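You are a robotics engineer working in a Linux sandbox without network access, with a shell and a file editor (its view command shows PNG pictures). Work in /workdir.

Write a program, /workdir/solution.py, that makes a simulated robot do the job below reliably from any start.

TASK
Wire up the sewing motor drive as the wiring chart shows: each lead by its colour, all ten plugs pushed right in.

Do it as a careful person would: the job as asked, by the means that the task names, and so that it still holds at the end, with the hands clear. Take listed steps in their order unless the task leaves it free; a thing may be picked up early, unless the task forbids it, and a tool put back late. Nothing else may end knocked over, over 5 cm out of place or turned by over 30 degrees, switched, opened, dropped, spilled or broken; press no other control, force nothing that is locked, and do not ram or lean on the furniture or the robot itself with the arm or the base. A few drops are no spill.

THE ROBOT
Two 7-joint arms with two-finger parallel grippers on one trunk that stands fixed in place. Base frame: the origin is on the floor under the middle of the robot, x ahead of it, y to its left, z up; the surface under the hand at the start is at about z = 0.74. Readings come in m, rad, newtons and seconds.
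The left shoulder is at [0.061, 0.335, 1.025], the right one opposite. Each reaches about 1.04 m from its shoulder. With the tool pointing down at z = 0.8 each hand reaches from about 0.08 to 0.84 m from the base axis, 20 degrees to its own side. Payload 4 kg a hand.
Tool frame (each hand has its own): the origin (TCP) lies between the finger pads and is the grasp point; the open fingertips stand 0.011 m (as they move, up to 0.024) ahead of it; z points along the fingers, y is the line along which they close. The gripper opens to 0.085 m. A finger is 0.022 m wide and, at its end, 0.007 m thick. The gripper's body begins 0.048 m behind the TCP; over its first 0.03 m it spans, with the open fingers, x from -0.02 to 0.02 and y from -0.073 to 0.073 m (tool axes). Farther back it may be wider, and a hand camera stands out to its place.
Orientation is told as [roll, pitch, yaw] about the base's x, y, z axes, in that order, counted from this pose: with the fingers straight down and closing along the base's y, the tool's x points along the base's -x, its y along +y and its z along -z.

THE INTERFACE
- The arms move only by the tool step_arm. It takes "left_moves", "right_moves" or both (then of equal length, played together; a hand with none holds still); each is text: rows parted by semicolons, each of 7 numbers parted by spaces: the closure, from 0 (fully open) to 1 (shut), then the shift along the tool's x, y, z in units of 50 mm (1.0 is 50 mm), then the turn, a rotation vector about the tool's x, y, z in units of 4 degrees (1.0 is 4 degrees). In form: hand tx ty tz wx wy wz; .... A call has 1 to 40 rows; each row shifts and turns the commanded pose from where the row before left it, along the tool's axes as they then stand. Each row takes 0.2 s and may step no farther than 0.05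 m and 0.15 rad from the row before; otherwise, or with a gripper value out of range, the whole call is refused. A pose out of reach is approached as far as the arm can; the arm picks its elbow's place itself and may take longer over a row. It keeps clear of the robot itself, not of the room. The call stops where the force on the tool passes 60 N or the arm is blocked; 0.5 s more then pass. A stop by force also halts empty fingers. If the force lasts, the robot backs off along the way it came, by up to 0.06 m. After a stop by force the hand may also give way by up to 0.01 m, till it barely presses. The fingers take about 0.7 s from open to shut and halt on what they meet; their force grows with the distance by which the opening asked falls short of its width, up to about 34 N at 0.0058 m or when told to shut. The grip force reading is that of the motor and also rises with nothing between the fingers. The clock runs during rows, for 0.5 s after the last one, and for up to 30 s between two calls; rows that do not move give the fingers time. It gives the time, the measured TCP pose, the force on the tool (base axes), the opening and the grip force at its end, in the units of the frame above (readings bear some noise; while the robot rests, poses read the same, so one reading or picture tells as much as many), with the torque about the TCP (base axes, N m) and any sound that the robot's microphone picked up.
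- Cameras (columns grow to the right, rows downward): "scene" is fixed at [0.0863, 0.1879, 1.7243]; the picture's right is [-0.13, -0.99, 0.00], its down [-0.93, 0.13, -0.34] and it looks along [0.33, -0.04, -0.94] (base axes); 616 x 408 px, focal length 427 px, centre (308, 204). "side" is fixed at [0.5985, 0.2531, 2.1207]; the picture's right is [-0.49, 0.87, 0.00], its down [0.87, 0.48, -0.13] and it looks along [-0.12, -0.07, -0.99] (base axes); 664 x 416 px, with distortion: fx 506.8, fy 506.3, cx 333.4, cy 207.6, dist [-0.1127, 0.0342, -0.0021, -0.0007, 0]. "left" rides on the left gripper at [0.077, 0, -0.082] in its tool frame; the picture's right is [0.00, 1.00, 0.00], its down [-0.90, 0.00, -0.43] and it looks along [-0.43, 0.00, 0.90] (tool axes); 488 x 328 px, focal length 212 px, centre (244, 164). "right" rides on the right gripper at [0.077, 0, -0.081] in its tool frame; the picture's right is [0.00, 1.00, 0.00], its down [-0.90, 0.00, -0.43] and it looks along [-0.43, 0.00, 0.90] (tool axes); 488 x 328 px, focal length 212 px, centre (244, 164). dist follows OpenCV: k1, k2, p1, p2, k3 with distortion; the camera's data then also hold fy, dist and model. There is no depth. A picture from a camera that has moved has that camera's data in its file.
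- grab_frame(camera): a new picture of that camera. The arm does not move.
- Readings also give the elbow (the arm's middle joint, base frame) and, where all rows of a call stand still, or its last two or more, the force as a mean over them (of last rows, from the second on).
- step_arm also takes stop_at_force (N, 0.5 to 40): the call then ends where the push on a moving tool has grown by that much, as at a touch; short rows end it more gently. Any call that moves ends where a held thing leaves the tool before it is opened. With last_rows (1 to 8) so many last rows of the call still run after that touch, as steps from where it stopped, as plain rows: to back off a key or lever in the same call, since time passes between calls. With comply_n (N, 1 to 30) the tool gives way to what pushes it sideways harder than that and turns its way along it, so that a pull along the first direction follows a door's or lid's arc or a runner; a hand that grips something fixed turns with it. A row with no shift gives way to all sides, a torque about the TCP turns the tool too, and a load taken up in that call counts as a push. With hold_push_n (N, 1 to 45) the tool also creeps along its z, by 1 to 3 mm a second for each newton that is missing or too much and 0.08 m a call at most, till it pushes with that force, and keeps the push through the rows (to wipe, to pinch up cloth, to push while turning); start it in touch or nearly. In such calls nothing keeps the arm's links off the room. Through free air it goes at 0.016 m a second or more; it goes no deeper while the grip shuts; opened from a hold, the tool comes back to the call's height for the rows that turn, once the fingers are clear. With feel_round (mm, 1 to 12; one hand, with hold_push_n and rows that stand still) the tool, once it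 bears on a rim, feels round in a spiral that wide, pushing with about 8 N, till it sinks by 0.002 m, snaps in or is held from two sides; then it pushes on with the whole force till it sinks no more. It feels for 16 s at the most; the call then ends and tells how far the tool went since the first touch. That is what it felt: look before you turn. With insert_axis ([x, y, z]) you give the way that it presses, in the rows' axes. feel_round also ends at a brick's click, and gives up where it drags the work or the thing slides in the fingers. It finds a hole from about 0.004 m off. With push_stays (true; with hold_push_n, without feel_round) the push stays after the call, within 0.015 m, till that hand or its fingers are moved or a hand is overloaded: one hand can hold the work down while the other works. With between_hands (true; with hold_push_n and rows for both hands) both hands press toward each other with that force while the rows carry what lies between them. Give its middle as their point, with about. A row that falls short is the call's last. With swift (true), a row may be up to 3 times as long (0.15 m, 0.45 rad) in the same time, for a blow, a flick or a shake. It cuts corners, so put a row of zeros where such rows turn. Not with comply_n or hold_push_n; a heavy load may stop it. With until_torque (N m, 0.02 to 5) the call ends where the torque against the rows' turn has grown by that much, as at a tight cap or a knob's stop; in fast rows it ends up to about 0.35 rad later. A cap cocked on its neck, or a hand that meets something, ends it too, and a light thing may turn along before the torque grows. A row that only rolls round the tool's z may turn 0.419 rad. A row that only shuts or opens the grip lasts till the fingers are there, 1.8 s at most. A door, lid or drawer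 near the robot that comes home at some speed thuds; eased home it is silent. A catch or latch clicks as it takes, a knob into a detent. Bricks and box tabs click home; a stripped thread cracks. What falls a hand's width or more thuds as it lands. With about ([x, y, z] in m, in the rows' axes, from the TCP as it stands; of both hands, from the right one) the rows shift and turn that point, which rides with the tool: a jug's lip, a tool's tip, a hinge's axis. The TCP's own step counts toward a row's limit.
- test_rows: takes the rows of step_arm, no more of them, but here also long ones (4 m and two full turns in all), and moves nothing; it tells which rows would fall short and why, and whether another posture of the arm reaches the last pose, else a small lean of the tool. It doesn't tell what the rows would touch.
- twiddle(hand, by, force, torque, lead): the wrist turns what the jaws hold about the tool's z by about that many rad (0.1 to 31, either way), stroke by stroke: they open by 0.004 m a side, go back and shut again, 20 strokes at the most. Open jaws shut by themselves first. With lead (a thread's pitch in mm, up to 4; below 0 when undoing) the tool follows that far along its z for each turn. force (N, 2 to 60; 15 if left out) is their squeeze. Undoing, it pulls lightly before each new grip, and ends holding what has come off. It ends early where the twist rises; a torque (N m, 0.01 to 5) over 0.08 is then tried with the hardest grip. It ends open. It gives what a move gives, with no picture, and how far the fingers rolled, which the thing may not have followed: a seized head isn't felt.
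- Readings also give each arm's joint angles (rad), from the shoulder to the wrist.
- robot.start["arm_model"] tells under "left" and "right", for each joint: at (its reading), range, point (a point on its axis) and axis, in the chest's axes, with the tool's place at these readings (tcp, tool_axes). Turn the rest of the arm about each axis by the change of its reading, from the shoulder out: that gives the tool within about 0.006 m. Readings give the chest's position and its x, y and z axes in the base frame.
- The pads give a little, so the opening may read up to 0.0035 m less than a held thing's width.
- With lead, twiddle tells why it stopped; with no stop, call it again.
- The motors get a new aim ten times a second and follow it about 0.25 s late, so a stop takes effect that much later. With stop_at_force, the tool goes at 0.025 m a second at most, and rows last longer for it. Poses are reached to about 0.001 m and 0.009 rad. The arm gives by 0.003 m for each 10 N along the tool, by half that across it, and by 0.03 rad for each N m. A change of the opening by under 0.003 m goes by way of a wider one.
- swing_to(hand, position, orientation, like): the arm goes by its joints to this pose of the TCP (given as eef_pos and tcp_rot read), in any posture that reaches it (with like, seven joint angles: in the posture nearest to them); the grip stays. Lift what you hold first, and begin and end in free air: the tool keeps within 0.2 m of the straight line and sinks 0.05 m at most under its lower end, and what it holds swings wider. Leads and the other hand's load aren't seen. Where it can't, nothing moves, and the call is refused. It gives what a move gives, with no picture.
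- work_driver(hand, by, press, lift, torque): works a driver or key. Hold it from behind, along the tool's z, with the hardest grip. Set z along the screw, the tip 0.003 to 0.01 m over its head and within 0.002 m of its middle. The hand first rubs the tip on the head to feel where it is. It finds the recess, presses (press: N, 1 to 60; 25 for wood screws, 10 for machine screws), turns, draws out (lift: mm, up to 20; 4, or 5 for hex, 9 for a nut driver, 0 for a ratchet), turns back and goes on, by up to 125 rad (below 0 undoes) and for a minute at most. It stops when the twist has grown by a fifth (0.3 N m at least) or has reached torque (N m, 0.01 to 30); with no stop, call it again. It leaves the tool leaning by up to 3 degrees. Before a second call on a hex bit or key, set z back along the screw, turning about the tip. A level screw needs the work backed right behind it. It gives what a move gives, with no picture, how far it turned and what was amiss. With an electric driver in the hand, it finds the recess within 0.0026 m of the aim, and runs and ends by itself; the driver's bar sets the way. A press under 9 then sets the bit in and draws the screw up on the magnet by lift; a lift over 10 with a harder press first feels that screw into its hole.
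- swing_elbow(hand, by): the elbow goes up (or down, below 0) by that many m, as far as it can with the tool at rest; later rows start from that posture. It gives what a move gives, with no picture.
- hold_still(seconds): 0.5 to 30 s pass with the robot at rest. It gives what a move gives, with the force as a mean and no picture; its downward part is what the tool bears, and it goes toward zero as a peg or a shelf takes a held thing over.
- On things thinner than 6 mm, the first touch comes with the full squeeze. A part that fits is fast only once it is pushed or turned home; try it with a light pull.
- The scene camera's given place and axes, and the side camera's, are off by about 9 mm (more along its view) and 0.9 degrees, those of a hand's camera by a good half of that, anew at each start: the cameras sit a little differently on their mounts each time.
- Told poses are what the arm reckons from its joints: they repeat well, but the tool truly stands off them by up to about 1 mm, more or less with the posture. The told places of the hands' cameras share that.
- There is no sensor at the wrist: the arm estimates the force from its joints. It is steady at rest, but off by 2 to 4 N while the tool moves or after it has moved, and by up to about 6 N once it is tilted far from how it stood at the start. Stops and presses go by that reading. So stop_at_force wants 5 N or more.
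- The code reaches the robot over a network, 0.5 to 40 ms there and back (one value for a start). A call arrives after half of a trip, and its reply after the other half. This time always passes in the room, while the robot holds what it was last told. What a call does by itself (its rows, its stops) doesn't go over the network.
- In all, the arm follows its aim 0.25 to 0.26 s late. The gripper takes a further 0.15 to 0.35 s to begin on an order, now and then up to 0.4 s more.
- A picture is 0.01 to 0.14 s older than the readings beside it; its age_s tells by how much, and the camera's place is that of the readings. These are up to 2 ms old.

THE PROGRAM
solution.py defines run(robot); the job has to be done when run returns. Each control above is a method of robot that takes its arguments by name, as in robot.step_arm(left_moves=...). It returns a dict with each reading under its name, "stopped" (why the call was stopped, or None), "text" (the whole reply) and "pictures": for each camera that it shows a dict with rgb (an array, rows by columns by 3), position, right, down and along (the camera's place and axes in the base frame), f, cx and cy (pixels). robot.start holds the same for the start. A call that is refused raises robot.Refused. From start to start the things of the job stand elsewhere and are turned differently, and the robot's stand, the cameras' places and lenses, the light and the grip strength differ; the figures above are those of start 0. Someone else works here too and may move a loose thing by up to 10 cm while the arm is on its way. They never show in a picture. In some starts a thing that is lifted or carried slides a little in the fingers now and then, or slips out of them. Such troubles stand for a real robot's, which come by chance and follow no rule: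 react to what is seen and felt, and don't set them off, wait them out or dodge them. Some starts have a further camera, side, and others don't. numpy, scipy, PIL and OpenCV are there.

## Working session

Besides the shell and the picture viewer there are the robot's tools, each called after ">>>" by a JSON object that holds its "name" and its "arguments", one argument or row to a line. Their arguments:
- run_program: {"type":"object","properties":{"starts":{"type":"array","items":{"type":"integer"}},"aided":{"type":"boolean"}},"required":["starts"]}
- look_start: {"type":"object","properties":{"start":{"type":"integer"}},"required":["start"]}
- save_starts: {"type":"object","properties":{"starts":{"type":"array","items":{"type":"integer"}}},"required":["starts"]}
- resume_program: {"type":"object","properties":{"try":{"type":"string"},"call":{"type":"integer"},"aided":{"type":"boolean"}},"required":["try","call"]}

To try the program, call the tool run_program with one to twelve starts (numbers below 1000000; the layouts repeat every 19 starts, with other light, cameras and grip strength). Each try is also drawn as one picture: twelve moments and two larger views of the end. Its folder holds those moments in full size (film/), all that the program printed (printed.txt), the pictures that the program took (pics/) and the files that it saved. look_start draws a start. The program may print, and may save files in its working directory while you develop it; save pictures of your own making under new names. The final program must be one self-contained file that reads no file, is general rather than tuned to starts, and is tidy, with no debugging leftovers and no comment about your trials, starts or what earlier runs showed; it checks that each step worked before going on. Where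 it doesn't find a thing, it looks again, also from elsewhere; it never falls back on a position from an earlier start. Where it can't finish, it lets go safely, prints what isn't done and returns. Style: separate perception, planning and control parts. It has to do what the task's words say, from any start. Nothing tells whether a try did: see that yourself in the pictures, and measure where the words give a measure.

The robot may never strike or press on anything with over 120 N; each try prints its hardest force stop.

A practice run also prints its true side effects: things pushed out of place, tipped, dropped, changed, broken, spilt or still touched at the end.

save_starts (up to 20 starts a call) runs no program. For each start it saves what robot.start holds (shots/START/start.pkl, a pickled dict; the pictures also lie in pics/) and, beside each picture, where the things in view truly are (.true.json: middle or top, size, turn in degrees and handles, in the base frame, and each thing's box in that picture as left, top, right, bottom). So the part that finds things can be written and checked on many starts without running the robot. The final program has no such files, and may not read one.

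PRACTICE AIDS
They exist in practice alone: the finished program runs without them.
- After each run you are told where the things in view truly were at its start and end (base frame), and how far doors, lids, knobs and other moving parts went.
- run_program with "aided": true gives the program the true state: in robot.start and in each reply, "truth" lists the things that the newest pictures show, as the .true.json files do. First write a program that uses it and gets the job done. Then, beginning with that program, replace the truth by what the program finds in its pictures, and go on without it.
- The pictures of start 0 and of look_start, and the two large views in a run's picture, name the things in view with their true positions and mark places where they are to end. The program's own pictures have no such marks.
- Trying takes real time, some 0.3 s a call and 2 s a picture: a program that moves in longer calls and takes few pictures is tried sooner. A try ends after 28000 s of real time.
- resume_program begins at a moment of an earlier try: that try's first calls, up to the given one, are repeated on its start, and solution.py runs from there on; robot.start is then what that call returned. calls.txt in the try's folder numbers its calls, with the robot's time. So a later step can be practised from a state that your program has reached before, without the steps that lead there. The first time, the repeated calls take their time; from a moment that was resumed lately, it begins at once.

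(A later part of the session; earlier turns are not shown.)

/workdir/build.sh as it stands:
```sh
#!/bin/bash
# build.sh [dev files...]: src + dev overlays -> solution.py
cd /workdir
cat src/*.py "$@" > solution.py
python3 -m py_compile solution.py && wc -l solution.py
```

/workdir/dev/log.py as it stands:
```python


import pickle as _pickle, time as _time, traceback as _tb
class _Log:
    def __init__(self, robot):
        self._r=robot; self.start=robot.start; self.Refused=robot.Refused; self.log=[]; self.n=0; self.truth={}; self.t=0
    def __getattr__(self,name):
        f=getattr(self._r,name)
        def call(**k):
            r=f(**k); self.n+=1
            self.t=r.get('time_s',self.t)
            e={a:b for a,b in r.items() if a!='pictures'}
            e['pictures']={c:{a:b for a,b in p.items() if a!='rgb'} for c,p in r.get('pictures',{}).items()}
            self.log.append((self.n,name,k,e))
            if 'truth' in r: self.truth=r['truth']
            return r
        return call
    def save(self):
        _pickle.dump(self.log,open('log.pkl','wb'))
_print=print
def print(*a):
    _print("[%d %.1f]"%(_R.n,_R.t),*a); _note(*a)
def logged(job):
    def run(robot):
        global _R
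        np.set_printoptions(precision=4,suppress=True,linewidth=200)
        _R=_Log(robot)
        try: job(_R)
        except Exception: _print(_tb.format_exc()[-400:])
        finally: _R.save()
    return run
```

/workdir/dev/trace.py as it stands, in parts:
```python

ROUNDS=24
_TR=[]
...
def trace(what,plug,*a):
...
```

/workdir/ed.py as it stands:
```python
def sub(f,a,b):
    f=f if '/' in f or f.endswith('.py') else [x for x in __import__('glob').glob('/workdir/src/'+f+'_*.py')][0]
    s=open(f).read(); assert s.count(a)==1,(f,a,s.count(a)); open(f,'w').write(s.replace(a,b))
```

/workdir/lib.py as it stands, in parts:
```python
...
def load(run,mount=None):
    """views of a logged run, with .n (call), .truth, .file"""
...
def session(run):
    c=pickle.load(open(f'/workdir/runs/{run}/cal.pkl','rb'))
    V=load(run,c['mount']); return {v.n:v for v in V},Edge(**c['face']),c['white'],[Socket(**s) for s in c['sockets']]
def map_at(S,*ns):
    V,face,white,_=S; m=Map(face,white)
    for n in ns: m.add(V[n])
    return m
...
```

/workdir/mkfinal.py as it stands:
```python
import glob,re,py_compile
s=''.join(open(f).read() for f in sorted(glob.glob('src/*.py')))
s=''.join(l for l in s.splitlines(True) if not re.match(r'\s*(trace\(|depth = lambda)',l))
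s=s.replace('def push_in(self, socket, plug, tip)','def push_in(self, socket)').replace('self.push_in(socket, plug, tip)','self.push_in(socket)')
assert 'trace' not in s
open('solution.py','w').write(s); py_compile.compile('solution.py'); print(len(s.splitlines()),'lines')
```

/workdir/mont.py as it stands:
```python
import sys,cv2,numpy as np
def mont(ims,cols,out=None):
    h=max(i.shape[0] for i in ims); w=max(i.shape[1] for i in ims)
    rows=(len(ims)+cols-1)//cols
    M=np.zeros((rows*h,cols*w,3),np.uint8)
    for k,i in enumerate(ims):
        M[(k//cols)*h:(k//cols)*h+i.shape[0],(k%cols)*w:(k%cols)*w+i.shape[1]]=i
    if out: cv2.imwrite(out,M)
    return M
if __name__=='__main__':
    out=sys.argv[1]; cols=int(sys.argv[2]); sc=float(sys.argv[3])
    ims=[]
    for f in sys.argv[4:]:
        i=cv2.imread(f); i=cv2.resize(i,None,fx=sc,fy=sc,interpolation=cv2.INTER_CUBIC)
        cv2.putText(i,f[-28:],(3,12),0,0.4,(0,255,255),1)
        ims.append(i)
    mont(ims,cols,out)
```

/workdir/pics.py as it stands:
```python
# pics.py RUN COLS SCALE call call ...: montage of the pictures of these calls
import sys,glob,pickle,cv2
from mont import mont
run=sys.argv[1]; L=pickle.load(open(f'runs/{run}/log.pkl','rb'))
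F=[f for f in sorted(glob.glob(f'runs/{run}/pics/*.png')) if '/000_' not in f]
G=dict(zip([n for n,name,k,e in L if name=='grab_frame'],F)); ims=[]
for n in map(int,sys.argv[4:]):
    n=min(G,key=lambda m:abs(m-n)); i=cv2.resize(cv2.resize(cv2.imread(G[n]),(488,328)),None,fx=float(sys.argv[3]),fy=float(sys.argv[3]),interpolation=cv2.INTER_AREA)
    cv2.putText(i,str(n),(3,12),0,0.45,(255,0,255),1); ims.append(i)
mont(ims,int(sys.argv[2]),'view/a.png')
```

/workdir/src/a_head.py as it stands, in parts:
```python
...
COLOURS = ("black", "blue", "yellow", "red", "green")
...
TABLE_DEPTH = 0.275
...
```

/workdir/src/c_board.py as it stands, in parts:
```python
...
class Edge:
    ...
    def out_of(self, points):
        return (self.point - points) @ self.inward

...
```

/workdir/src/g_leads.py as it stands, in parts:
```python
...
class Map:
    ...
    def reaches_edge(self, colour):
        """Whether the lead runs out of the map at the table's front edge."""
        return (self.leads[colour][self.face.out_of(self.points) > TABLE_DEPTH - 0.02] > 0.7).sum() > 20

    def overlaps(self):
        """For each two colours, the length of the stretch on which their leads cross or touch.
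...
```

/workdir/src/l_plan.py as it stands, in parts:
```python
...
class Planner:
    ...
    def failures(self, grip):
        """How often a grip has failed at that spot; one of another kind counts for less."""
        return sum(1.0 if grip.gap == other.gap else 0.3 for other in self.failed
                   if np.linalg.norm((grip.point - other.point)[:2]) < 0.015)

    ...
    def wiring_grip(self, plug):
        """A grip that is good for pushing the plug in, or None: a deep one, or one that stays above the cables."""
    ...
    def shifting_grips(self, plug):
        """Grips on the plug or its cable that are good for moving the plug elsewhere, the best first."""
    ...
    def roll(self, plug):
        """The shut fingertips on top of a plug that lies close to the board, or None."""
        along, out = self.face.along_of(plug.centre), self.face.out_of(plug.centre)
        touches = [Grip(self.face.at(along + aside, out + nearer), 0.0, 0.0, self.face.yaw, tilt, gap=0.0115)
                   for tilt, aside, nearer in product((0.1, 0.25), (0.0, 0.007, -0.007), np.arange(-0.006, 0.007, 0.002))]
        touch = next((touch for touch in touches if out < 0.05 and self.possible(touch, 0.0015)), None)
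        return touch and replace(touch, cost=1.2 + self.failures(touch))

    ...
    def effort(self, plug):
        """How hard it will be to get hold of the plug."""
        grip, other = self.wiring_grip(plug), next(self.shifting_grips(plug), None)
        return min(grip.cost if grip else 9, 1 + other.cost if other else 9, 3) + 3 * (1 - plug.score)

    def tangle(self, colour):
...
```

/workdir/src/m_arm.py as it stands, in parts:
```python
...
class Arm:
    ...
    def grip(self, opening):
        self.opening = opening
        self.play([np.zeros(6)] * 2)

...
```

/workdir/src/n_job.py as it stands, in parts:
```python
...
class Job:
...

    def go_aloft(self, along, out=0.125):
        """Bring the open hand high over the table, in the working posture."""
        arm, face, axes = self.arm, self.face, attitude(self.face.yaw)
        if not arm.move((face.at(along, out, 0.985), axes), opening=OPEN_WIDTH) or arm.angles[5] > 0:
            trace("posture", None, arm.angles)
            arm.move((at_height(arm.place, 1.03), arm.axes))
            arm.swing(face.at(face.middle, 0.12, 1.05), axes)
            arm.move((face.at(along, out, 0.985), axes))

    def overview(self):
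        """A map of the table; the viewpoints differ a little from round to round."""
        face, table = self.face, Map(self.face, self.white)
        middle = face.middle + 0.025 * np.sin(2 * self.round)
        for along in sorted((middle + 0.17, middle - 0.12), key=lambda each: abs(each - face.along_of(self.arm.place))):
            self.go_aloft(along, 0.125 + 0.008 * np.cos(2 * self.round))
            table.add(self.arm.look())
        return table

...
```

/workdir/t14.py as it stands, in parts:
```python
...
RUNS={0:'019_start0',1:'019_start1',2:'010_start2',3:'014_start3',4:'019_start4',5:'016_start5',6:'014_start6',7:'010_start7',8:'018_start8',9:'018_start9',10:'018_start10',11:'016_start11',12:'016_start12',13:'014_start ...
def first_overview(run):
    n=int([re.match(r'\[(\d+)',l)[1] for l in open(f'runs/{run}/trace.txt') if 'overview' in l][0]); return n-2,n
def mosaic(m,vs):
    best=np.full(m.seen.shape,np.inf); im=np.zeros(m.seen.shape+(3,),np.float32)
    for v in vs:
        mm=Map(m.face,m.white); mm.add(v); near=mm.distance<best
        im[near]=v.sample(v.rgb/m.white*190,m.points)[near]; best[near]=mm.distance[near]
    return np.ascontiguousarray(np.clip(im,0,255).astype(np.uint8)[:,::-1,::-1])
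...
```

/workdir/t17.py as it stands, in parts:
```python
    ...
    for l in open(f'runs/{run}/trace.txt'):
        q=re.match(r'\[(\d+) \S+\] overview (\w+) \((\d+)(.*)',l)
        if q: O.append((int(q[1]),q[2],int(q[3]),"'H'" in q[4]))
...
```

```bash
cd /workdir && sed -i 's/"'"'"'H'"'"'" in q\[4\]))/("'"'"'H'"'"'" in q[4]) or (run<"021" and int(q[3]) in (1,2,4,6,7))))/' t17.py && python3 t17.py '016*' '018*'; python3 sh.py 021_start11:120-230 ; python3 pics.py 021_start11 3 0.9 148 150 164 166 168 179 181 183 205
```

```text
016_start4 145 red 6 H [ 13 117   0   0 163] green 0.11 outs [0.14, 0.15]>[0.21, 0.14]
018_start10 48 blue 2 H [146   0   0   0   0] black 0.26 outs [0.17, 0.04]>[0.31, 0.13] FLOOR
018_start10 91 green 7 H [ 14   9 166   0   0] black 0.53 outs [0.31, 0.13]>[0.32, 0.4] FLOOR
018_start10 119 green 10 w [ 0  0 11 50  0] yellow 0.13 outs [0.17, 0.15]>[0.17, 0.03]
018_start18 22 yellow 4 H [ 0 60  0  0  0] black 0.06 outs [0.09, 0.05]>[0.15, 0.05]
018_start18 80 black 1 H [  0 194  29   0   7] blue 0.05 outs [0.08, 0.08]>[0.07, 0.08]
018_start18 148 blue 5 s [ 19   0  36   0 191] green 0.05 outs [0.2, 0.14]>[0.21, 0.17]
018_start18 202 red 6 H [ 0  0  0  0 19] green 0.18 outs [0.22, 0.18]>[0.28, 0.17]
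021_start11
  133 yellow 4 [0.121 0.233] 105 0.96 '' |z-0.5 c- |plug l8 c0.14 0.230,0.119,105>0.190,0.089,82
  148 yellow 4 [0.092 0.195] 84 0.97 '' |z-0.5 c0.52 |S [-6.2 0.2 21.7] 89 |pushed -0.0 SNAP
  166 green 7 [0.256 0.109] 89 0.95 'H' |z-0.5 c1.58 |cable l0 c0.68 0.104,0.204,94>0.144,0.253,27
  181 green 7 [0.285 0.09] 21 0.93 'H' |z-0.5 c0.03 | [-7. 0.1 19.6] 93 |pushed -1.6 SNAP
  206 green 10 [-0.334 0.14] -64 0.93 '' |z-0.5 c0.00 | [-4.3 -0.2 19.5] 94 |pushed 1.9 SNAP
  224 red 6 [-0.164 0.169] -84 0.95 'H' |z-0.5 c1.11 |cable l0 c0.56 0.172,-0.129,-77>0.102,-0.169,-77
  pressed 1 0.0 [-0.4 -0. -0.9] [0. 0. 0.] False
  pressed 3 0.0127 [-0.2 0.3 0.] [1.4 -0.1 0.] False
  pressed 9 0.0127 [0.3 0.4 -1.] [1.4 0.1 -0.2] False
```

View /workdir/view/a.png

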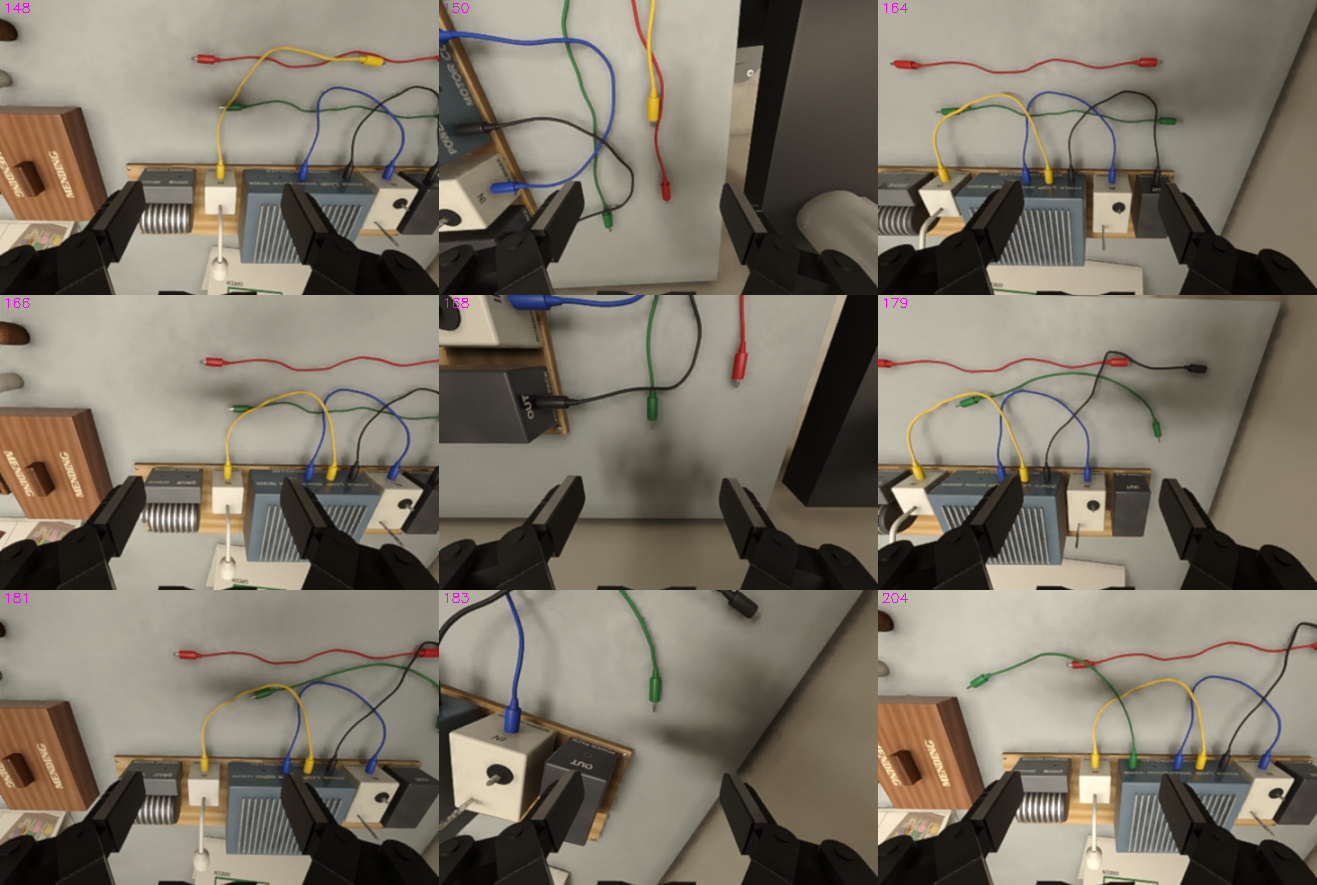

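```bash
cd /workdir && cat t14.py t15.py; python3 t15.py
```

```text
from lib import *
import re,os
RUNS={0:'019_start0',1:'019_start1',2:'010_start2',3:'014_start3',4:'019_start4',5:'016_start5',6:'014_start6',7:'010_start7',8:'018_start8',9:'018_start9',10:'018_start10',11:'016_start11',12:'016_start12',13:'014_start13',14:'018_start14',15:'018_start15',16:'018_start16',17:'018_start17',18:'018_start18'}
def first_overview(run):
    n=int([re.match(r'\[(\d+)',l)[1] for l in open(f'runs/{run}/trace.txt') if 'overview' in l][0]); return n-2,n
def mosaic(m,vs):
    best=np.full(m.seen.shape,np.inf); im=np.zeros(m.seen.shape+(3,),np.float32)
    for v in vs:
        mm=Map(m.face,m.white); mm.add(v); near=mm.distance<best
        im[near]=v.sample(v.rgb/m.white*190,m.points)[near]; best[near]=mm.distance[near]
    return np.ascontiguousarray(np.clip(im,0,255).astype(np.uint8)[:,::-1,::-1])
if __name__=='__main__':
    ims=[]
    for k,run in RUNS.items():
        S=session(run); ns=first_overview(run); m=map_at(S,*ns); im=mosaic(m,[S[0][n] for n in ns])[5:255,60:740].copy()
        cv2.putText(im,str(k),(3,240),0,0.7,(255,0,255),2); ims.append(im)
    mont(ims[:10],2,'view/a.png'); mont(ims[10:],2,'view/b.png')
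    print([t for t in S[0][ns[0]].truth if t['name']=='blue lead'])
from t14 import *
import glob,time
N='kbyrg'; st=pickle.load(open('shots/12/start.pkl','rb'))
for k,run in RUNS.items():
    S=session(run); ns=first_overview(run); m=map_at(S,*ns); so=S[3]
    for s in so: s.filled=False
    t=time.time(); P=Planner(m,so,Chain(st,'left'),[]); t=time.time()-t; s=P.next_step(Counter())
    print(k,N[s.plug.colour],s.socket.number,s.hoist,'out %.3f'%m.face.out_of(s.plug.centre),'effort %.1f'%P.effort(s.plug),[N[c] for c in range(5) if m.reaches_edge(c)],'%.2f'%t)
0 k 3 False out 0.052 effort 0.3 [] 0.01
1 g 7 True out 0.132 effort 0.6 [] 0.01
2 k 1 False out 0.081 effort 0.4 [] 0.01
3 b 2 True out 0.047 effort 1.3 [] 0.01
4 r 6 False out 0.068 effort 0.1 [] 0.02
5 b 2 True out 0.084 effort 0.0 [] 0.01
6 k 3 False out 0.062 effort 0.2 [] 0.02
7 b 2 False out 0.078 effort 0.0 [] 0.01
8 k 3 False out 0.076 effort 0.1 [] 0.02
9 k 1 True out 0.034 effort 1.4 [] 0.01
10 b 2 False out 0.025 effort 2.9 [] 0.02
11 k 3 False out 0.043 effort 1.5 [] 0.01
12 k 1 False out 0.093 effort 0.1 [] 0.02
13 b 2 False out 0.065 effort 1.2 [] 0.01
14 b 2 True out 0.068 effort 0.1 [] 0.01
15 k 3 False out 0.101 effort 0.1 [] 0.02
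16 k 1 True out 0.053 effort 1.4 [] 0.02
17 k 3 False out 0.095 effort 0.3 [] 0.01
18 b 2 False out 0.075 effort 0.1 [] 0.01
```

```bash
cd /workdir && cat > t14b.py <<'E'
from t14 import *
ims=[]
for k,run in RUNS.items():
    S=session(run); ns=first_overview(run); m=map_at(S,*ns); im=mosaic(m,[S[0][n] for n in ns])[5:265,50:750].copy()
    im=cv2.resize(im,None,fx=0.75,fy=0.75,interpolation=cv2.INTER_AREA)
    ov=m.overlaps(); t=' '.join('kbyrg'[a]+'kbyrg'[b]+str(int(ov[a,b]*1000)) for a,b in combinations(range(5),2) if ov[a,b])
    cv2.putText(im,f'{k} {t}',(3,190),0,0.55,(255,0,255),2); ims.append(im)
mont(ims,3,'view/a.png')
E
python3 t14b.py
```

```text
(no output)
```

View /workdir/view/a.png

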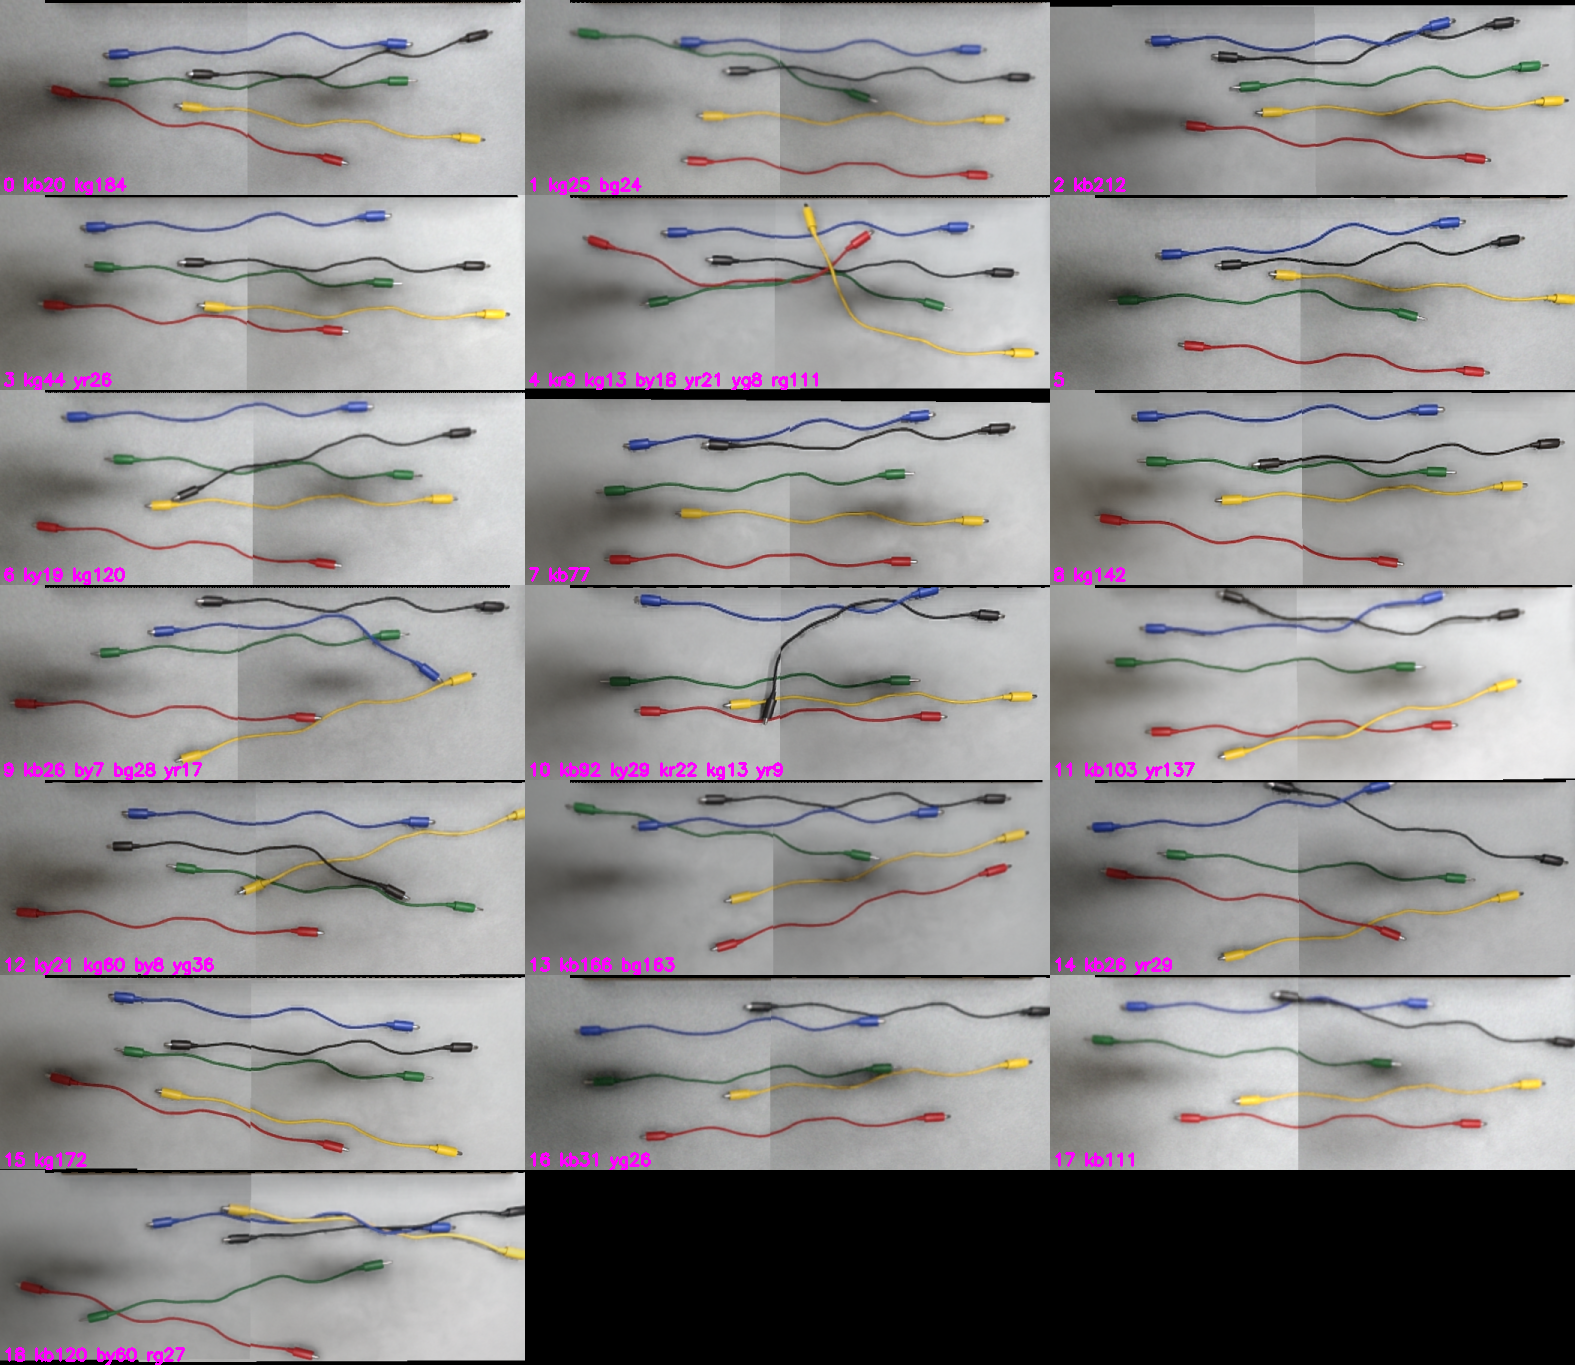

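```bash
cd /workdir && python3 sh.py 021_start6:190-250; python3 sh.py 021_start10:240-300;  cat t11.py; python3 t11.py 021_start6 212 228; python3 - <<'E'
import pickle,numpy as np
L=pickle.load(open('runs/021_start6/log.pkl','rb'))
for n,name,k,e in L:
    if 210<=n<=232: print(n,name,list(e['pictures']),[(np.round(t['centre'],3).tolist(),t['tilt']) for t in e.get('truth') or [] if t['name']=='red plug'])
E
```

```text
021_start6
  192 yellow 8 [-0.222 0.208] -100 0.95 '' |z-0.5 c0.00 | [-2.1 -0.1 20.3] 90 |pushed 0.7 SNAP
  210 red 6 [-0.061 0.236] -97 0.96 'H' |z0.5 c0.04 | [-1.6 0.1 19.2] 91 |pushed 0.3 SNAP
  234 red 9 'unseen' |cable l0 c0.02 0.234,-0.031,6>0.135,-0.141,71
  249 red 9 [-0.279 0.218] -100 0.92 '' |z-0.5 c0.00 | [-2.5 0.7 19.6] 92 |pushed -0.4 SNAP
021_start10
  256 red 6 [-0.175 0.183] -101 0.98 'H' |z-0.5 c0.00 | [-2.5 -0. 19.4] 93 |pushed 1.2 SNAP
  280 red 9 'unseen' |cable l0 c0.00 0.235,-0.043,6>0.136,-0.142,71
  295 red 9 [-0.273 0.238] -105 0.98 '' |z-0.5 c0.00 | [-2.7 0.2 20.1] 90 |pushed 1.8 SNAP
# calls of a run: hand place in the face frame, and anything amiss
from lib import *
import re
run=sys.argv[1]; lo,hi=int(sys.argv[2]),int(sys.argv[3])
c=pickle.load(open(f'runs/{run}/cal.pkl','rb')); face=Edge(**c['face'])
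L=pickle.load(open(f'runs/{run}/log.pkl','rb'))
f=lambda p:'(%.0f,%.0f,%.0f)'%(face.along_of(p)*1e3,face.out_of(p)*1e3,(p[2]-TABLE_Z)*1e3)
for n,name,k,e in L:
    if lo<=n<=hi:
        if 'left_eef_pos' in e:
            t=e['text'].split('\n')[0][:int(sys.argv[4]) if len(sys.argv)>4 else 90]
            print(n,name[:5],f(np.array(e['left_eef_pos'])),np.degrees(e['left_tcp_rot']).round().astype(int),'w%.1f'%(e['left_gripper_width']*1e3),np.round(e['left_ft_force']).astype(int),e['stopped'] or '', 'REACH' if 'out of reach' in e['text'] else '')
        else: print(n,name)
212 grab_frame
213 step_ (-51,235,71) [  0  -8 -97] w25.5 [ 1 -1  1]  
214 step_ (-52,236,50) [  0  -8 -97] w25.5 [-1 -2  1]  
215 step_ (-56,236,25) [  0  -8 -97] w25.5 [ 1 -1  0]  
216 step_ (-56,236,26) [  0  -8 -97] w12.7 [1 0 1]  
217 step_ (-53,235,46) [  0  -8 -97] w12.7 [ 1  0 -1]  
218 step_ (-51,213,104) [  0  -8 -97] w12.7 [ 1 -1  0]  
219 step_ (-51,130,430) [ 0 -8 45] w12.7 [-1 -1 -1]  
220 step_ (-293,150,410) [-33  -7  50] w12.7 [-1  1  0]  
221 step_ (-266,155,376) [-24  -7  49] w12.7 [0 0 0]  
222 step_ (-161,180,299) [ 0 -8 51] w12.7 [ 2 -1  1]  
223 step_ (-49,170,211) [ 0 -8 40] w12.7 [ 0 -1  0]  
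224 step_ (-30,100,109) [ 0 -8 17] w12.7 [ 1 -4  1]  
225 step_ (-30,35,61) [ 0 -8  0] w12.7 [-1  1  0]  
226 step_ (-30,32,61) [ 0 -8  0] w12.7 [ 0  0 -1]  
227 grab_frame
228 step_ (-30,17,61) [ 0 -7  0] w12.7 [-2 -1  0] stopped in row 14 (left hand): the force on the tool changed by as much as was asked; the commanded pose now lies on the row's line, as far along as the tool got 
210 grab_frame ['left'] [([0.318, 0.36, 0.746], 90), ([0.268, -0.01, 0.746], 90)]
211 step_arm [] [([0.318, 0.36, 0.746], 90), ([0.268, -0.01, 0.746], 90)]
212 grab_frame ['left'] [([0.318, 0.36, 0.746], 90), ([0.268, -0.01, 0.746], 90)]
213 step_arm [] [([0.318, 0.36, 0.746], 90), ([0.268, -0.01, 0.746], 90)]
214 step_arm [] [([0.318, 0.36, 0.746], 90), ([0.268, -0.01, 0.746], 90)]
215 step_arm [] [([0.318, 0.36, 0.746], 90), ([0.268, -0.01, 0.746], 90)]
216 step_arm [] [([0.318, 0.36, 0.746], 90), ([0.268, -0.01, 0.747], 90)]
217 step_arm [] [([0.318, 0.36, 0.746], 90), ([0.269, -0.007, 0.767], 90)]
218 step_arm [] [([0.317, 0.356, 0.747], 90), ([0.292, -0.005, 0.825], 90)]
219 step_arm [] [([0.307, -0.058, 0.815], 6), ([0.379, 0.002, 1.151], 90)]
220 step_arm [] [([0.311, -0.276, 0.799], 9), ([0.365, -0.247, 1.134], 90)]
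221 step_arm [] [([0.325, -0.225, 0.762], 14), ([0.358, -0.218, 1.098], 90)]
222 step_arm [] [([0.29, -0.287, 0.751], 66), ([0.328, -0.107, 1.02], 90)]
223 step_arm [] [([0.295, -0.296, 0.751], 66), ([0.338, 0.005, 0.932], 91)]
224 step_arm [] [([0.207, -0.259, 0.736], 74), ([0.41, 0.021, 0.831], 91)]
225 step_arm [] [([0.186, 0.009, 0.631], 9), ([0.475, 0.02, 0.782], 91)]
226 step_arm [] [([0.183, 0.01, 0.635], 9), ([0.477, 0.02, 0.782], 91)]
227 grab_frame ['left'] [([0.183, 0.01, 0.635], 9), ([0.477, 0.02, 0.782], 91)]
228 step_arm [] [([0.182, 0.023, 0.65], 9), ([0.492, 0.02, 0.782], 90)]
229 step_arm [] [([0.182, 0.026, 0.65], 10), ([0.492, 0.02, 0.782], 91)]
230 step_arm [] [([0.182, 0.026, 0.65], 10), ([0.492, 0.02, 0.782], 91)]
231 step_arm [] [([0.182, 0.026, 0.65], 10), ([0.492, 0.02, 0.782], 91)]
232 grab_frame ['left'] [([0.182, 0.026, 0.65], 10), ([0.492, 0.02, 0.782], 91)]
```

```bash
cd /workdir && cp -r src old/v3 && python3 - <<'E'
import sys; sys.path.insert(0,'/workdir')
from ed import sub
sub('g','''        return (self.leads[colour][self.face.out_of(self.points) > TABLE_DEPTH - 0.02] > 0.7).sum() > 20
''','''        rim = (self.face.out_of(self.points) > TABLE_DEPTH - 0.03) & ~ndimage.binary_erosion(self.seen, iterations=7)
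        return (self.leads[colour][rim] > 0.7).sum() > 10
''')
sub('n','''self.go_aloft(along, 0.125 + 0.008 * np.cos(2 * self.round))''','''self.go_aloft(along, 0.145 + 0.006 * np.cos(2 * self.round))''')
sub('n','''def go_aloft(self, along, out=0.125):''','''def go_aloft(self, along, out=0.145):''')
sub('l','''        grip, other = self.wiring_grip(plug), next(self.shifting_grips(plug), None)
        return min(grip.cost if grip else 9, 1 + other.cost if other else 9, 3) + 3 * (1 - plug.score)
''','''        ways = ((self.wiring_grip(plug), 0), (next(self.shifting_grips(plug), None), 1), (self.roll(plug), 1))
        return min((grip.cost + detour for grip, detour in ways if grip), default=9) + 3 * (1 - plug.score)
''')
sub('l','''replace(touch, cost=1.2 + self.failures(touch))''','''replace(touch, cost=0.8 + 4 * touch.tilt + self.failures(touch))''')
E
python3 t15.py; cat > t18.py <<'E'
from lib import *
import re
for a in sys.argv[1:]:
  for run in sorted(glob.glob('runs/'+a)):
    run=run[5:]; S=session(run); ns=sorted(S[0]); r=[]
    for l in open(f'runs/{run}/trace.txt'):
        q=re.match(r'\[(\d+) \S+\] overview',l)
        if q:
            n=int(q[1]); m=map_at(S,ns[ns.index(n)-1],n); e=[COLOURS[c] for c in range(5) if m.reaches_edge(c)]
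            if e: r.append((n,e))
    print(run,r)
E
python3 t18.py '021*'
```

```text
0 k 3 False out 0.052 effort 0.3 [] 0.01
1 g 7 True out 0.132 effort 0.6 [] 0.02
2 k 1 False out 0.081 effort 0.4 [] 0.01
3 b 2 True out 0.047 effort 1.3 [] 0.01
4 r 6 False out 0.068 effort 0.1 [] 0.01
5 b 2 True out 0.084 effort 0.0 [] 0.01
6 k 3 False out 0.062 effort 0.2 [] 0.02
7 b 2 False out 0.078 effort 0.0 [] 0.01
8 k 3 False out 0.076 effort 0.1 [] 0.02
9 k 1 True out 0.034 effort 1.4 [] 0.02
10 b 2 False out 0.025 effort 2.2 [] 0.02
11 k 3 False out 0.043 effort 1.5 [] 0.01
12 k 1 False out 0.093 effort 0.1 [] 0.02
13 b 2 False out 0.065 effort 1.2 [] 0.01
14 b 2 True out 0.068 effort 0.1 [] 0.01
15 k 3 False out 0.101 effort 0.1 [] 0.01
16 k 1 True out 0.053 effort 1.4 [] 0.01
17 k 3 False out 0.095 effort 0.3 [] 0.01
18 r 6 True out 0.249 effort 0.1 ['r'] 0.01
021_start10 [(280, ['red'])]
021_start11 []
021_start13 [(163, ['green'])]
021_start17 [(143, ['green'])]
021_start18 [(22, ['red']), (46, ['red', 'green']), (52, ['red', 'green']), (67, ['green']), (85, ['green'])]
021_start2 []
021_start4 []
021_start6 [(234, ['red'])]
```

```bash
cd /workdir && python3 mkfinal.py
```

```text
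1281 lines
```

>>> {"name": "run_program", "arguments": {
  "starts": [1006,1007,1008,1010]
}}

```text
start 1006: the program ran to its end; ended at 565 s after 324 calls; force stops 0; side effects: none; picture: runs/022_start1006/film.png
truly, at the start (base frame, m): black lead middle [0.478, -0.086, 0.749]; black plug middle [0.462, 0.1, 0.746], turned -177.0 degrees; black plug middle [0.498, -0.271, 0.746], turned 8.0 degrees; yellow lead middle [0.475, -0.084, 0.746]; yellow plug middle [0.5, 0.101, 0.746], turned -7.0 degrees; yellow plug middle [0.442, -0.267, 0.746], turned 166.0 degrees; blue lead middle [0.486, 0.017, 0.744]; blue plug middle [0.483, 0.203, 0.746], turned 9.0 degrees; blue plug middle [0.476, -0.167, 0.747], turned 166.0 degrees; red lead middle [0.351, 0.196, 0.742]; red plug middle [0.396, 0.377, 0.746], turned 172.0 degrees; red plug middle [0.307, 0.014, 0.746], turned 173.0 degrees; green lead middle [0.392, 0.105, 0.742]; green plug middle [0.357, 0.29, 0.747], turned 30.0 degrees; green plug middle [0.425, -0.081, 0.746], turned -164.0 degrees; case lid middle [0.55, -0.405, 0.776], turned -180.0 degrees
truly, at the end (base frame, m): black lead middle [0.451, 0.223, 0.758]; black plug middle [0.542, 0.14, 0.783], turned -86.0 degrees; black plug middle [0.542, 0.293, 0.782], turned -82.0 degrees; yellow lead middle [0.459, -0.006, 0.767]; yellow plug middle [0.542, 0.1, 0.782], turned -90.0 degrees; yellow plug middle [0.542, -0.087, 0.782], turned -89.0 degrees; blue lead middle [0.448, 0.141, 0.767]; blue plug middle [0.542, 0.06, 0.782], turned -90.0 degrees; blue plug middle [0.541, 0.213, 0.783], turned -95.0 degrees; red lead middle [0.451, -0.068, 0.763]; red plug middle [0.542, -0.159, 0.782], turned -94.0 degrees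; red plug middle [0.542, 0.02, 0.781], turned 78.0 degrees; green lead middle [0.453, -0.11, 0.763]; green plug middle [0.544, -0.02, 0.782], turned -93.0 degrees; green plug middle [0.544, -0.207, 0.782], turned -84.0 degrees; case lid middle [0.55, -0.405, 0.776], turned -180.0 degrees

start 1007: the program ran to its end; ended at 515 s after 305 calls; force stops 0; side effects: none; picture: runs/022_start1007/film.png
truly, at the start (base frame, m): black lead middle [0.417, 0.062, 0.744]; black plug middle [0.402, 0.247, 0.746], turned -2.0 degrees; black plug middle [0.454, -0.121, 0.746], turned -166.0 degrees; yellow lead middle [0.338, 0.076, 0.742]; yellow plug middle [0.358, 0.261, 0.746], turned 178.0 degrees; yellow plug middle [0.317, -0.11, 0.746], turned 180.0 degrees; blue lead middle [0.442, 0.172, 0.742]; blue plug middle [0.429, 0.358, 0.746], turned -173.0 degrees; blue plug middle [0.444, -0.013, 0.746], turned -162.0 degrees; red lead middle [0.333, 0.253, 0.742]; red plug middle [0.378, 0.434, 0.746], turned 171.0 degrees; red plug middle [0.288, 0.072, 0.746], turned 172.0 degrees; green lead middle [0.393, 0.171, 0.742]; green plug middle [0.391, 0.36, 0.746], turned -175.0 degrees; green plug middle [0.394, -0.018, 0.746], turned -172.0 degrees
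truly, at the end (base frame, m): black lead middle [0.406, 0.313, 0.769]; black plug middle [0.492, 0.393, 0.782], turned -89.0 degrees; black plug middle [0.492, 0.24, 0.782], turned -76.0 degrees; yellow lead middle [0.403, 0.108, 0.76]; yellow plug middle [0.492, 0.013, 0.782], turned -92.0 degrees; yellow plug middle [0.492, 0.2, 0.782], turned -69.0 degrees; blue lead middle [0.4, 0.238, 0.758]; blue plug middle [0.492, 0.16, 0.782], turned -92.0 degrees; blue plug middle [0.492, 0.313, 0.782], turned -55.0 degrees; red lead middle [0.402, 0.031, 0.761]; red plug middle [0.492, -0.059, 0.782], turned -93.0 degrees; red plug middle [0.492, 0.12, 0.782], turned -73.0 degrees; green lead middle [0.404, -0.011, 0.76]; green plug middle [0.494, -0.107, 0.782], turned -91.0 degrees; green plug middle [0.494, 0.08, 0.782], turned -78.0 degrees; case lid middle [0.5, -0.305, 0.776], turned -180.0 degrees

start 1008: the program ran to its end; ended at 520 s after 300 calls; force stops 0; side effects: none; picture: runs/022_start1008/film.png
truly, at the start (base frame, m): black lead middle [0.454, -0.047, 0.743]; black plug middle [0.457, 0.139, 0.747], turned 166.0 degrees; black plug middle [0.449, -0.234, 0.746], turned -4.0 degrees; yellow lead middle [0.395, -0.012, 0.742]; yellow plug middle [0.397, 0.174, 0.746], turned -176.0 degrees; yellow plug middle [0.392, -0.199, 0.746], turned -175.0 degrees; blue lead middle [0.491, 0.017, 0.742]; blue plug middle [0.496, 0.204, 0.746], turned -174.0 degrees; blue plug middle [0.486, -0.169, 0.746], turned -175.0 degrees; red lead middle [0.328, 0.009, 0.742]; red plug middle [0.337, 0.195, 0.746], turned -177.0 degrees; red plug middle [0.319, -0.178, 0.746], turned -177.0 degrees; green lead middle [0.477, 0.156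, 0.742]; green plug middle [0.508, 0.342, 0.746], turned 178.0 degrees; green plug middle [0.424, -0.024, 0.746], turned 170.0 degrees; case lid middle [0.55, -0.405, 0.776], turned -180.0 degrees
truly, at the end (base frame, m): black lead middle [0.45, 0.216, 0.766]; black plug middle [0.542, 0.14, 0.782], turned 90.0 degrees; black plug middle [0.542, 0.293, 0.782], turned 90.0 degrees; yellow lead middle [0.454, 0.009, 0.76]; yellow plug middle [0.542, -0.087, 0.782], turned -91.0 degrees; yellow plug middle [0.542, 0.1, 0.782], turned -71.0 degrees; blue lead middle [0.45, 0.139, 0.758]; blue plug middle [0.542, 0.213, 0.782], turned -95.0 degrees; blue plug middle [0.542, 0.06, 0.782], turned 86.0 degrees; red lead middle [0.452, -0.069, 0.763]; red plug middle [0.542, -0.159, 0.782], turned -81.0 degrees; red plug middle [0.542, 0.02, 0.782], turned 76.0 degrees; green lead middle [0.454, -0.111, 0.76]; green plug middle [0.544, -0.207, 0.782], turned -92.0 degrees; green plug middle [0.544, -0.02, 0.782], turned -30.0 degrees; case lid middle [0.55, -0.405, 0.776], turned -180.0 degrees

start 1010: the program ran to its end; ended at 755 s after 450 calls; force stops 0; side effects: none; picture: runs/022_start1010/film.png
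truly, at the start (base frame, m): black lead middle [0.457, -0.032, 0.742]; black plug middle [0.46, 0.154, 0.746], turned -176.0 degrees; black plug middle [0.454, -0.219, 0.746], turned -174.0 degrees; yellow lead middle [0.393, -0.058, 0.742]; yellow plug middle [0.401, 0.128, 0.746], turned 178.0 degrees; yellow plug middle [0.389, -0.245, 0.746], turned -174.0 degrees; blue lead middle [0.514, 0.099, 0.742]; blue plug middle [0.508, 0.286, 0.746], turned -173.0 degrees; blue plug middle [0.521, -0.088, 0.746], turned -172.0 degrees; red lead middle [0.385, 0.156, 0.742]; red plug middle [0.403, 0.342, 0.746], turned -180.0 degrees; red plug middle [0.369, -0.03, 0.746], turned -180.0 degrees; green lead middle [0.443, 0.089, 0.742]; green plug middle [0.455, 0.277, 0.746], turned -179.0 degrees; green plug middle [0.432, -0.1, 0.746], turned -177.0 degrees; case lid middle [0.55, -0.405, 0.776], turned -180.0 degrees
truly, at the end (base frame, m): black lead middle [0.449, 0.219, 0.761]; black plug middle [0.542, 0.14, 0.782], turned -93.0 degrees; black plug middle [0.542, 0.293, 0.782], turned 73.0 degrees; yellow lead middle [0.453, 0.008, 0.761]; yellow plug middle [0.542, 0.1, 0.782], turned 94.0 degrees; yellow plug middle [0.542, -0.087, 0.782], turned 85.0 degrees; blue lead middle [0.449, 0.139, 0.76]; blue plug middle [0.542, 0.213, 0.782], turned 149.0 degrees; blue plug middle [0.542, 0.06, 0.782], turned 92.0 degrees; red lead middle [0.453, -0.063, 0.76]; red plug middle [0.542, 0.02, 0.782], turned -96.0 degrees; red plug middle [0.542, -0.159, 0.782], turned 94.0 degrees; green lead middle [0.454, -0.112, 0.76]; green plug middle [0.544, -0.207, 0.782], turned -90.0 degrees; green plug middle [0.544, -0.02, 0.782], turned -87.0 degrees; case lid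 middle [0.55, -0.405, 0.776], turned -180.0 degrees
```

```bash
cd /workdir && cp solution.py old/final_022.py && cp -r src old/v4 && ls runs/022_start1010 && cat runs/022_start10*/printed.txt; head -5 runs/022_start1010/calls.txt
```

```text
calls.txt
film
film.png
pics
printed.txt
solution.py
1 4.9 s step_arm
2 20.5 s swing_to
3 20.5 s grab_frame
4 22.9 s step_arm
5 22.9 s grab_frame
```

View /workdir/runs/022_start1010/film.png

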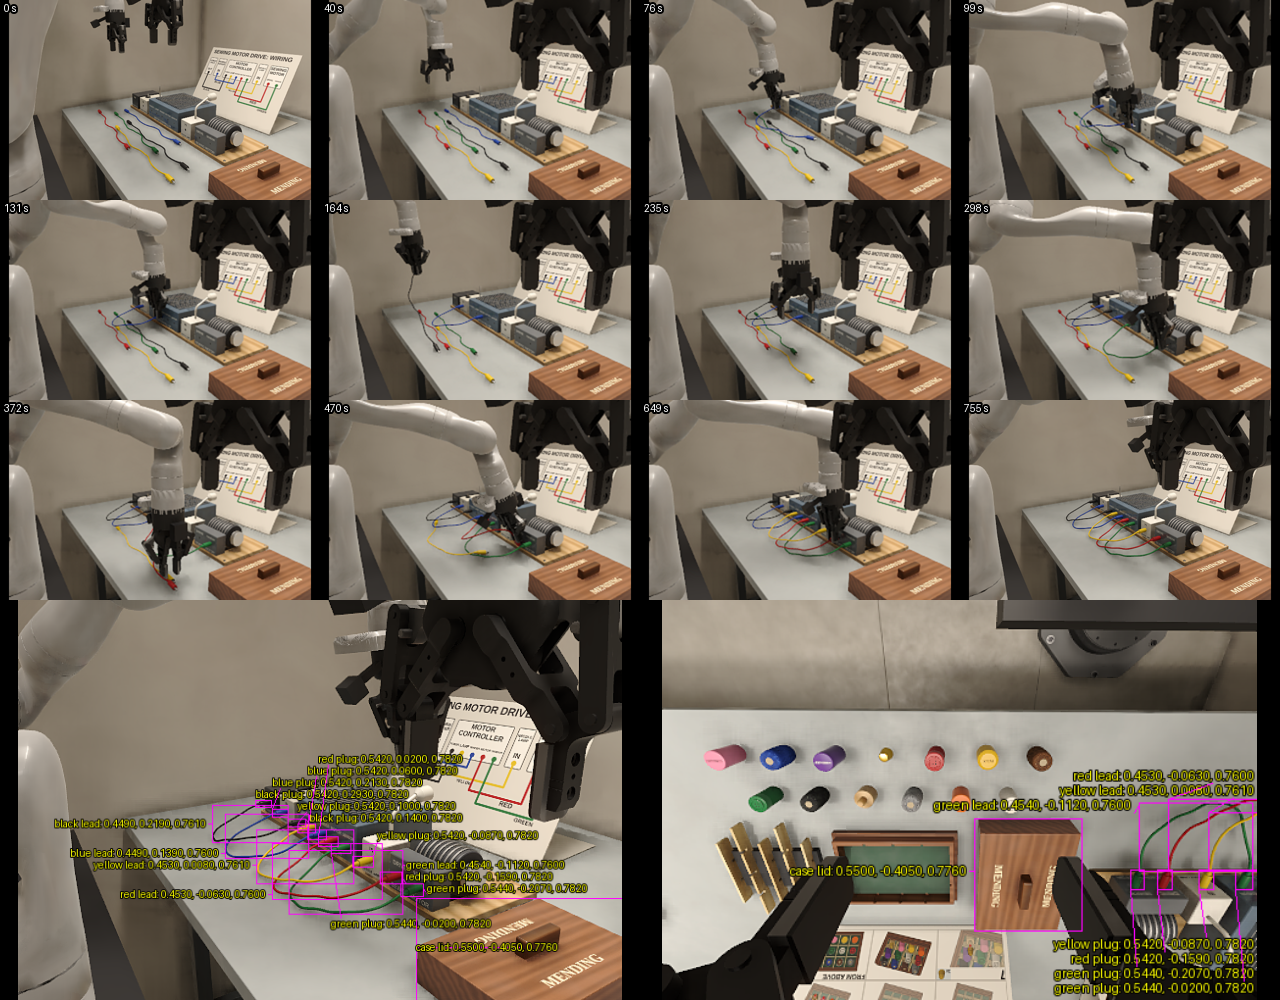

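```bash
cd /workdir && sed -i 's/^ROUNDS=24/ROUNDS=36/' dev/trace.py && ./build.sh dev/log.py dev/trace.py
```

```text
1370 solution.py
```

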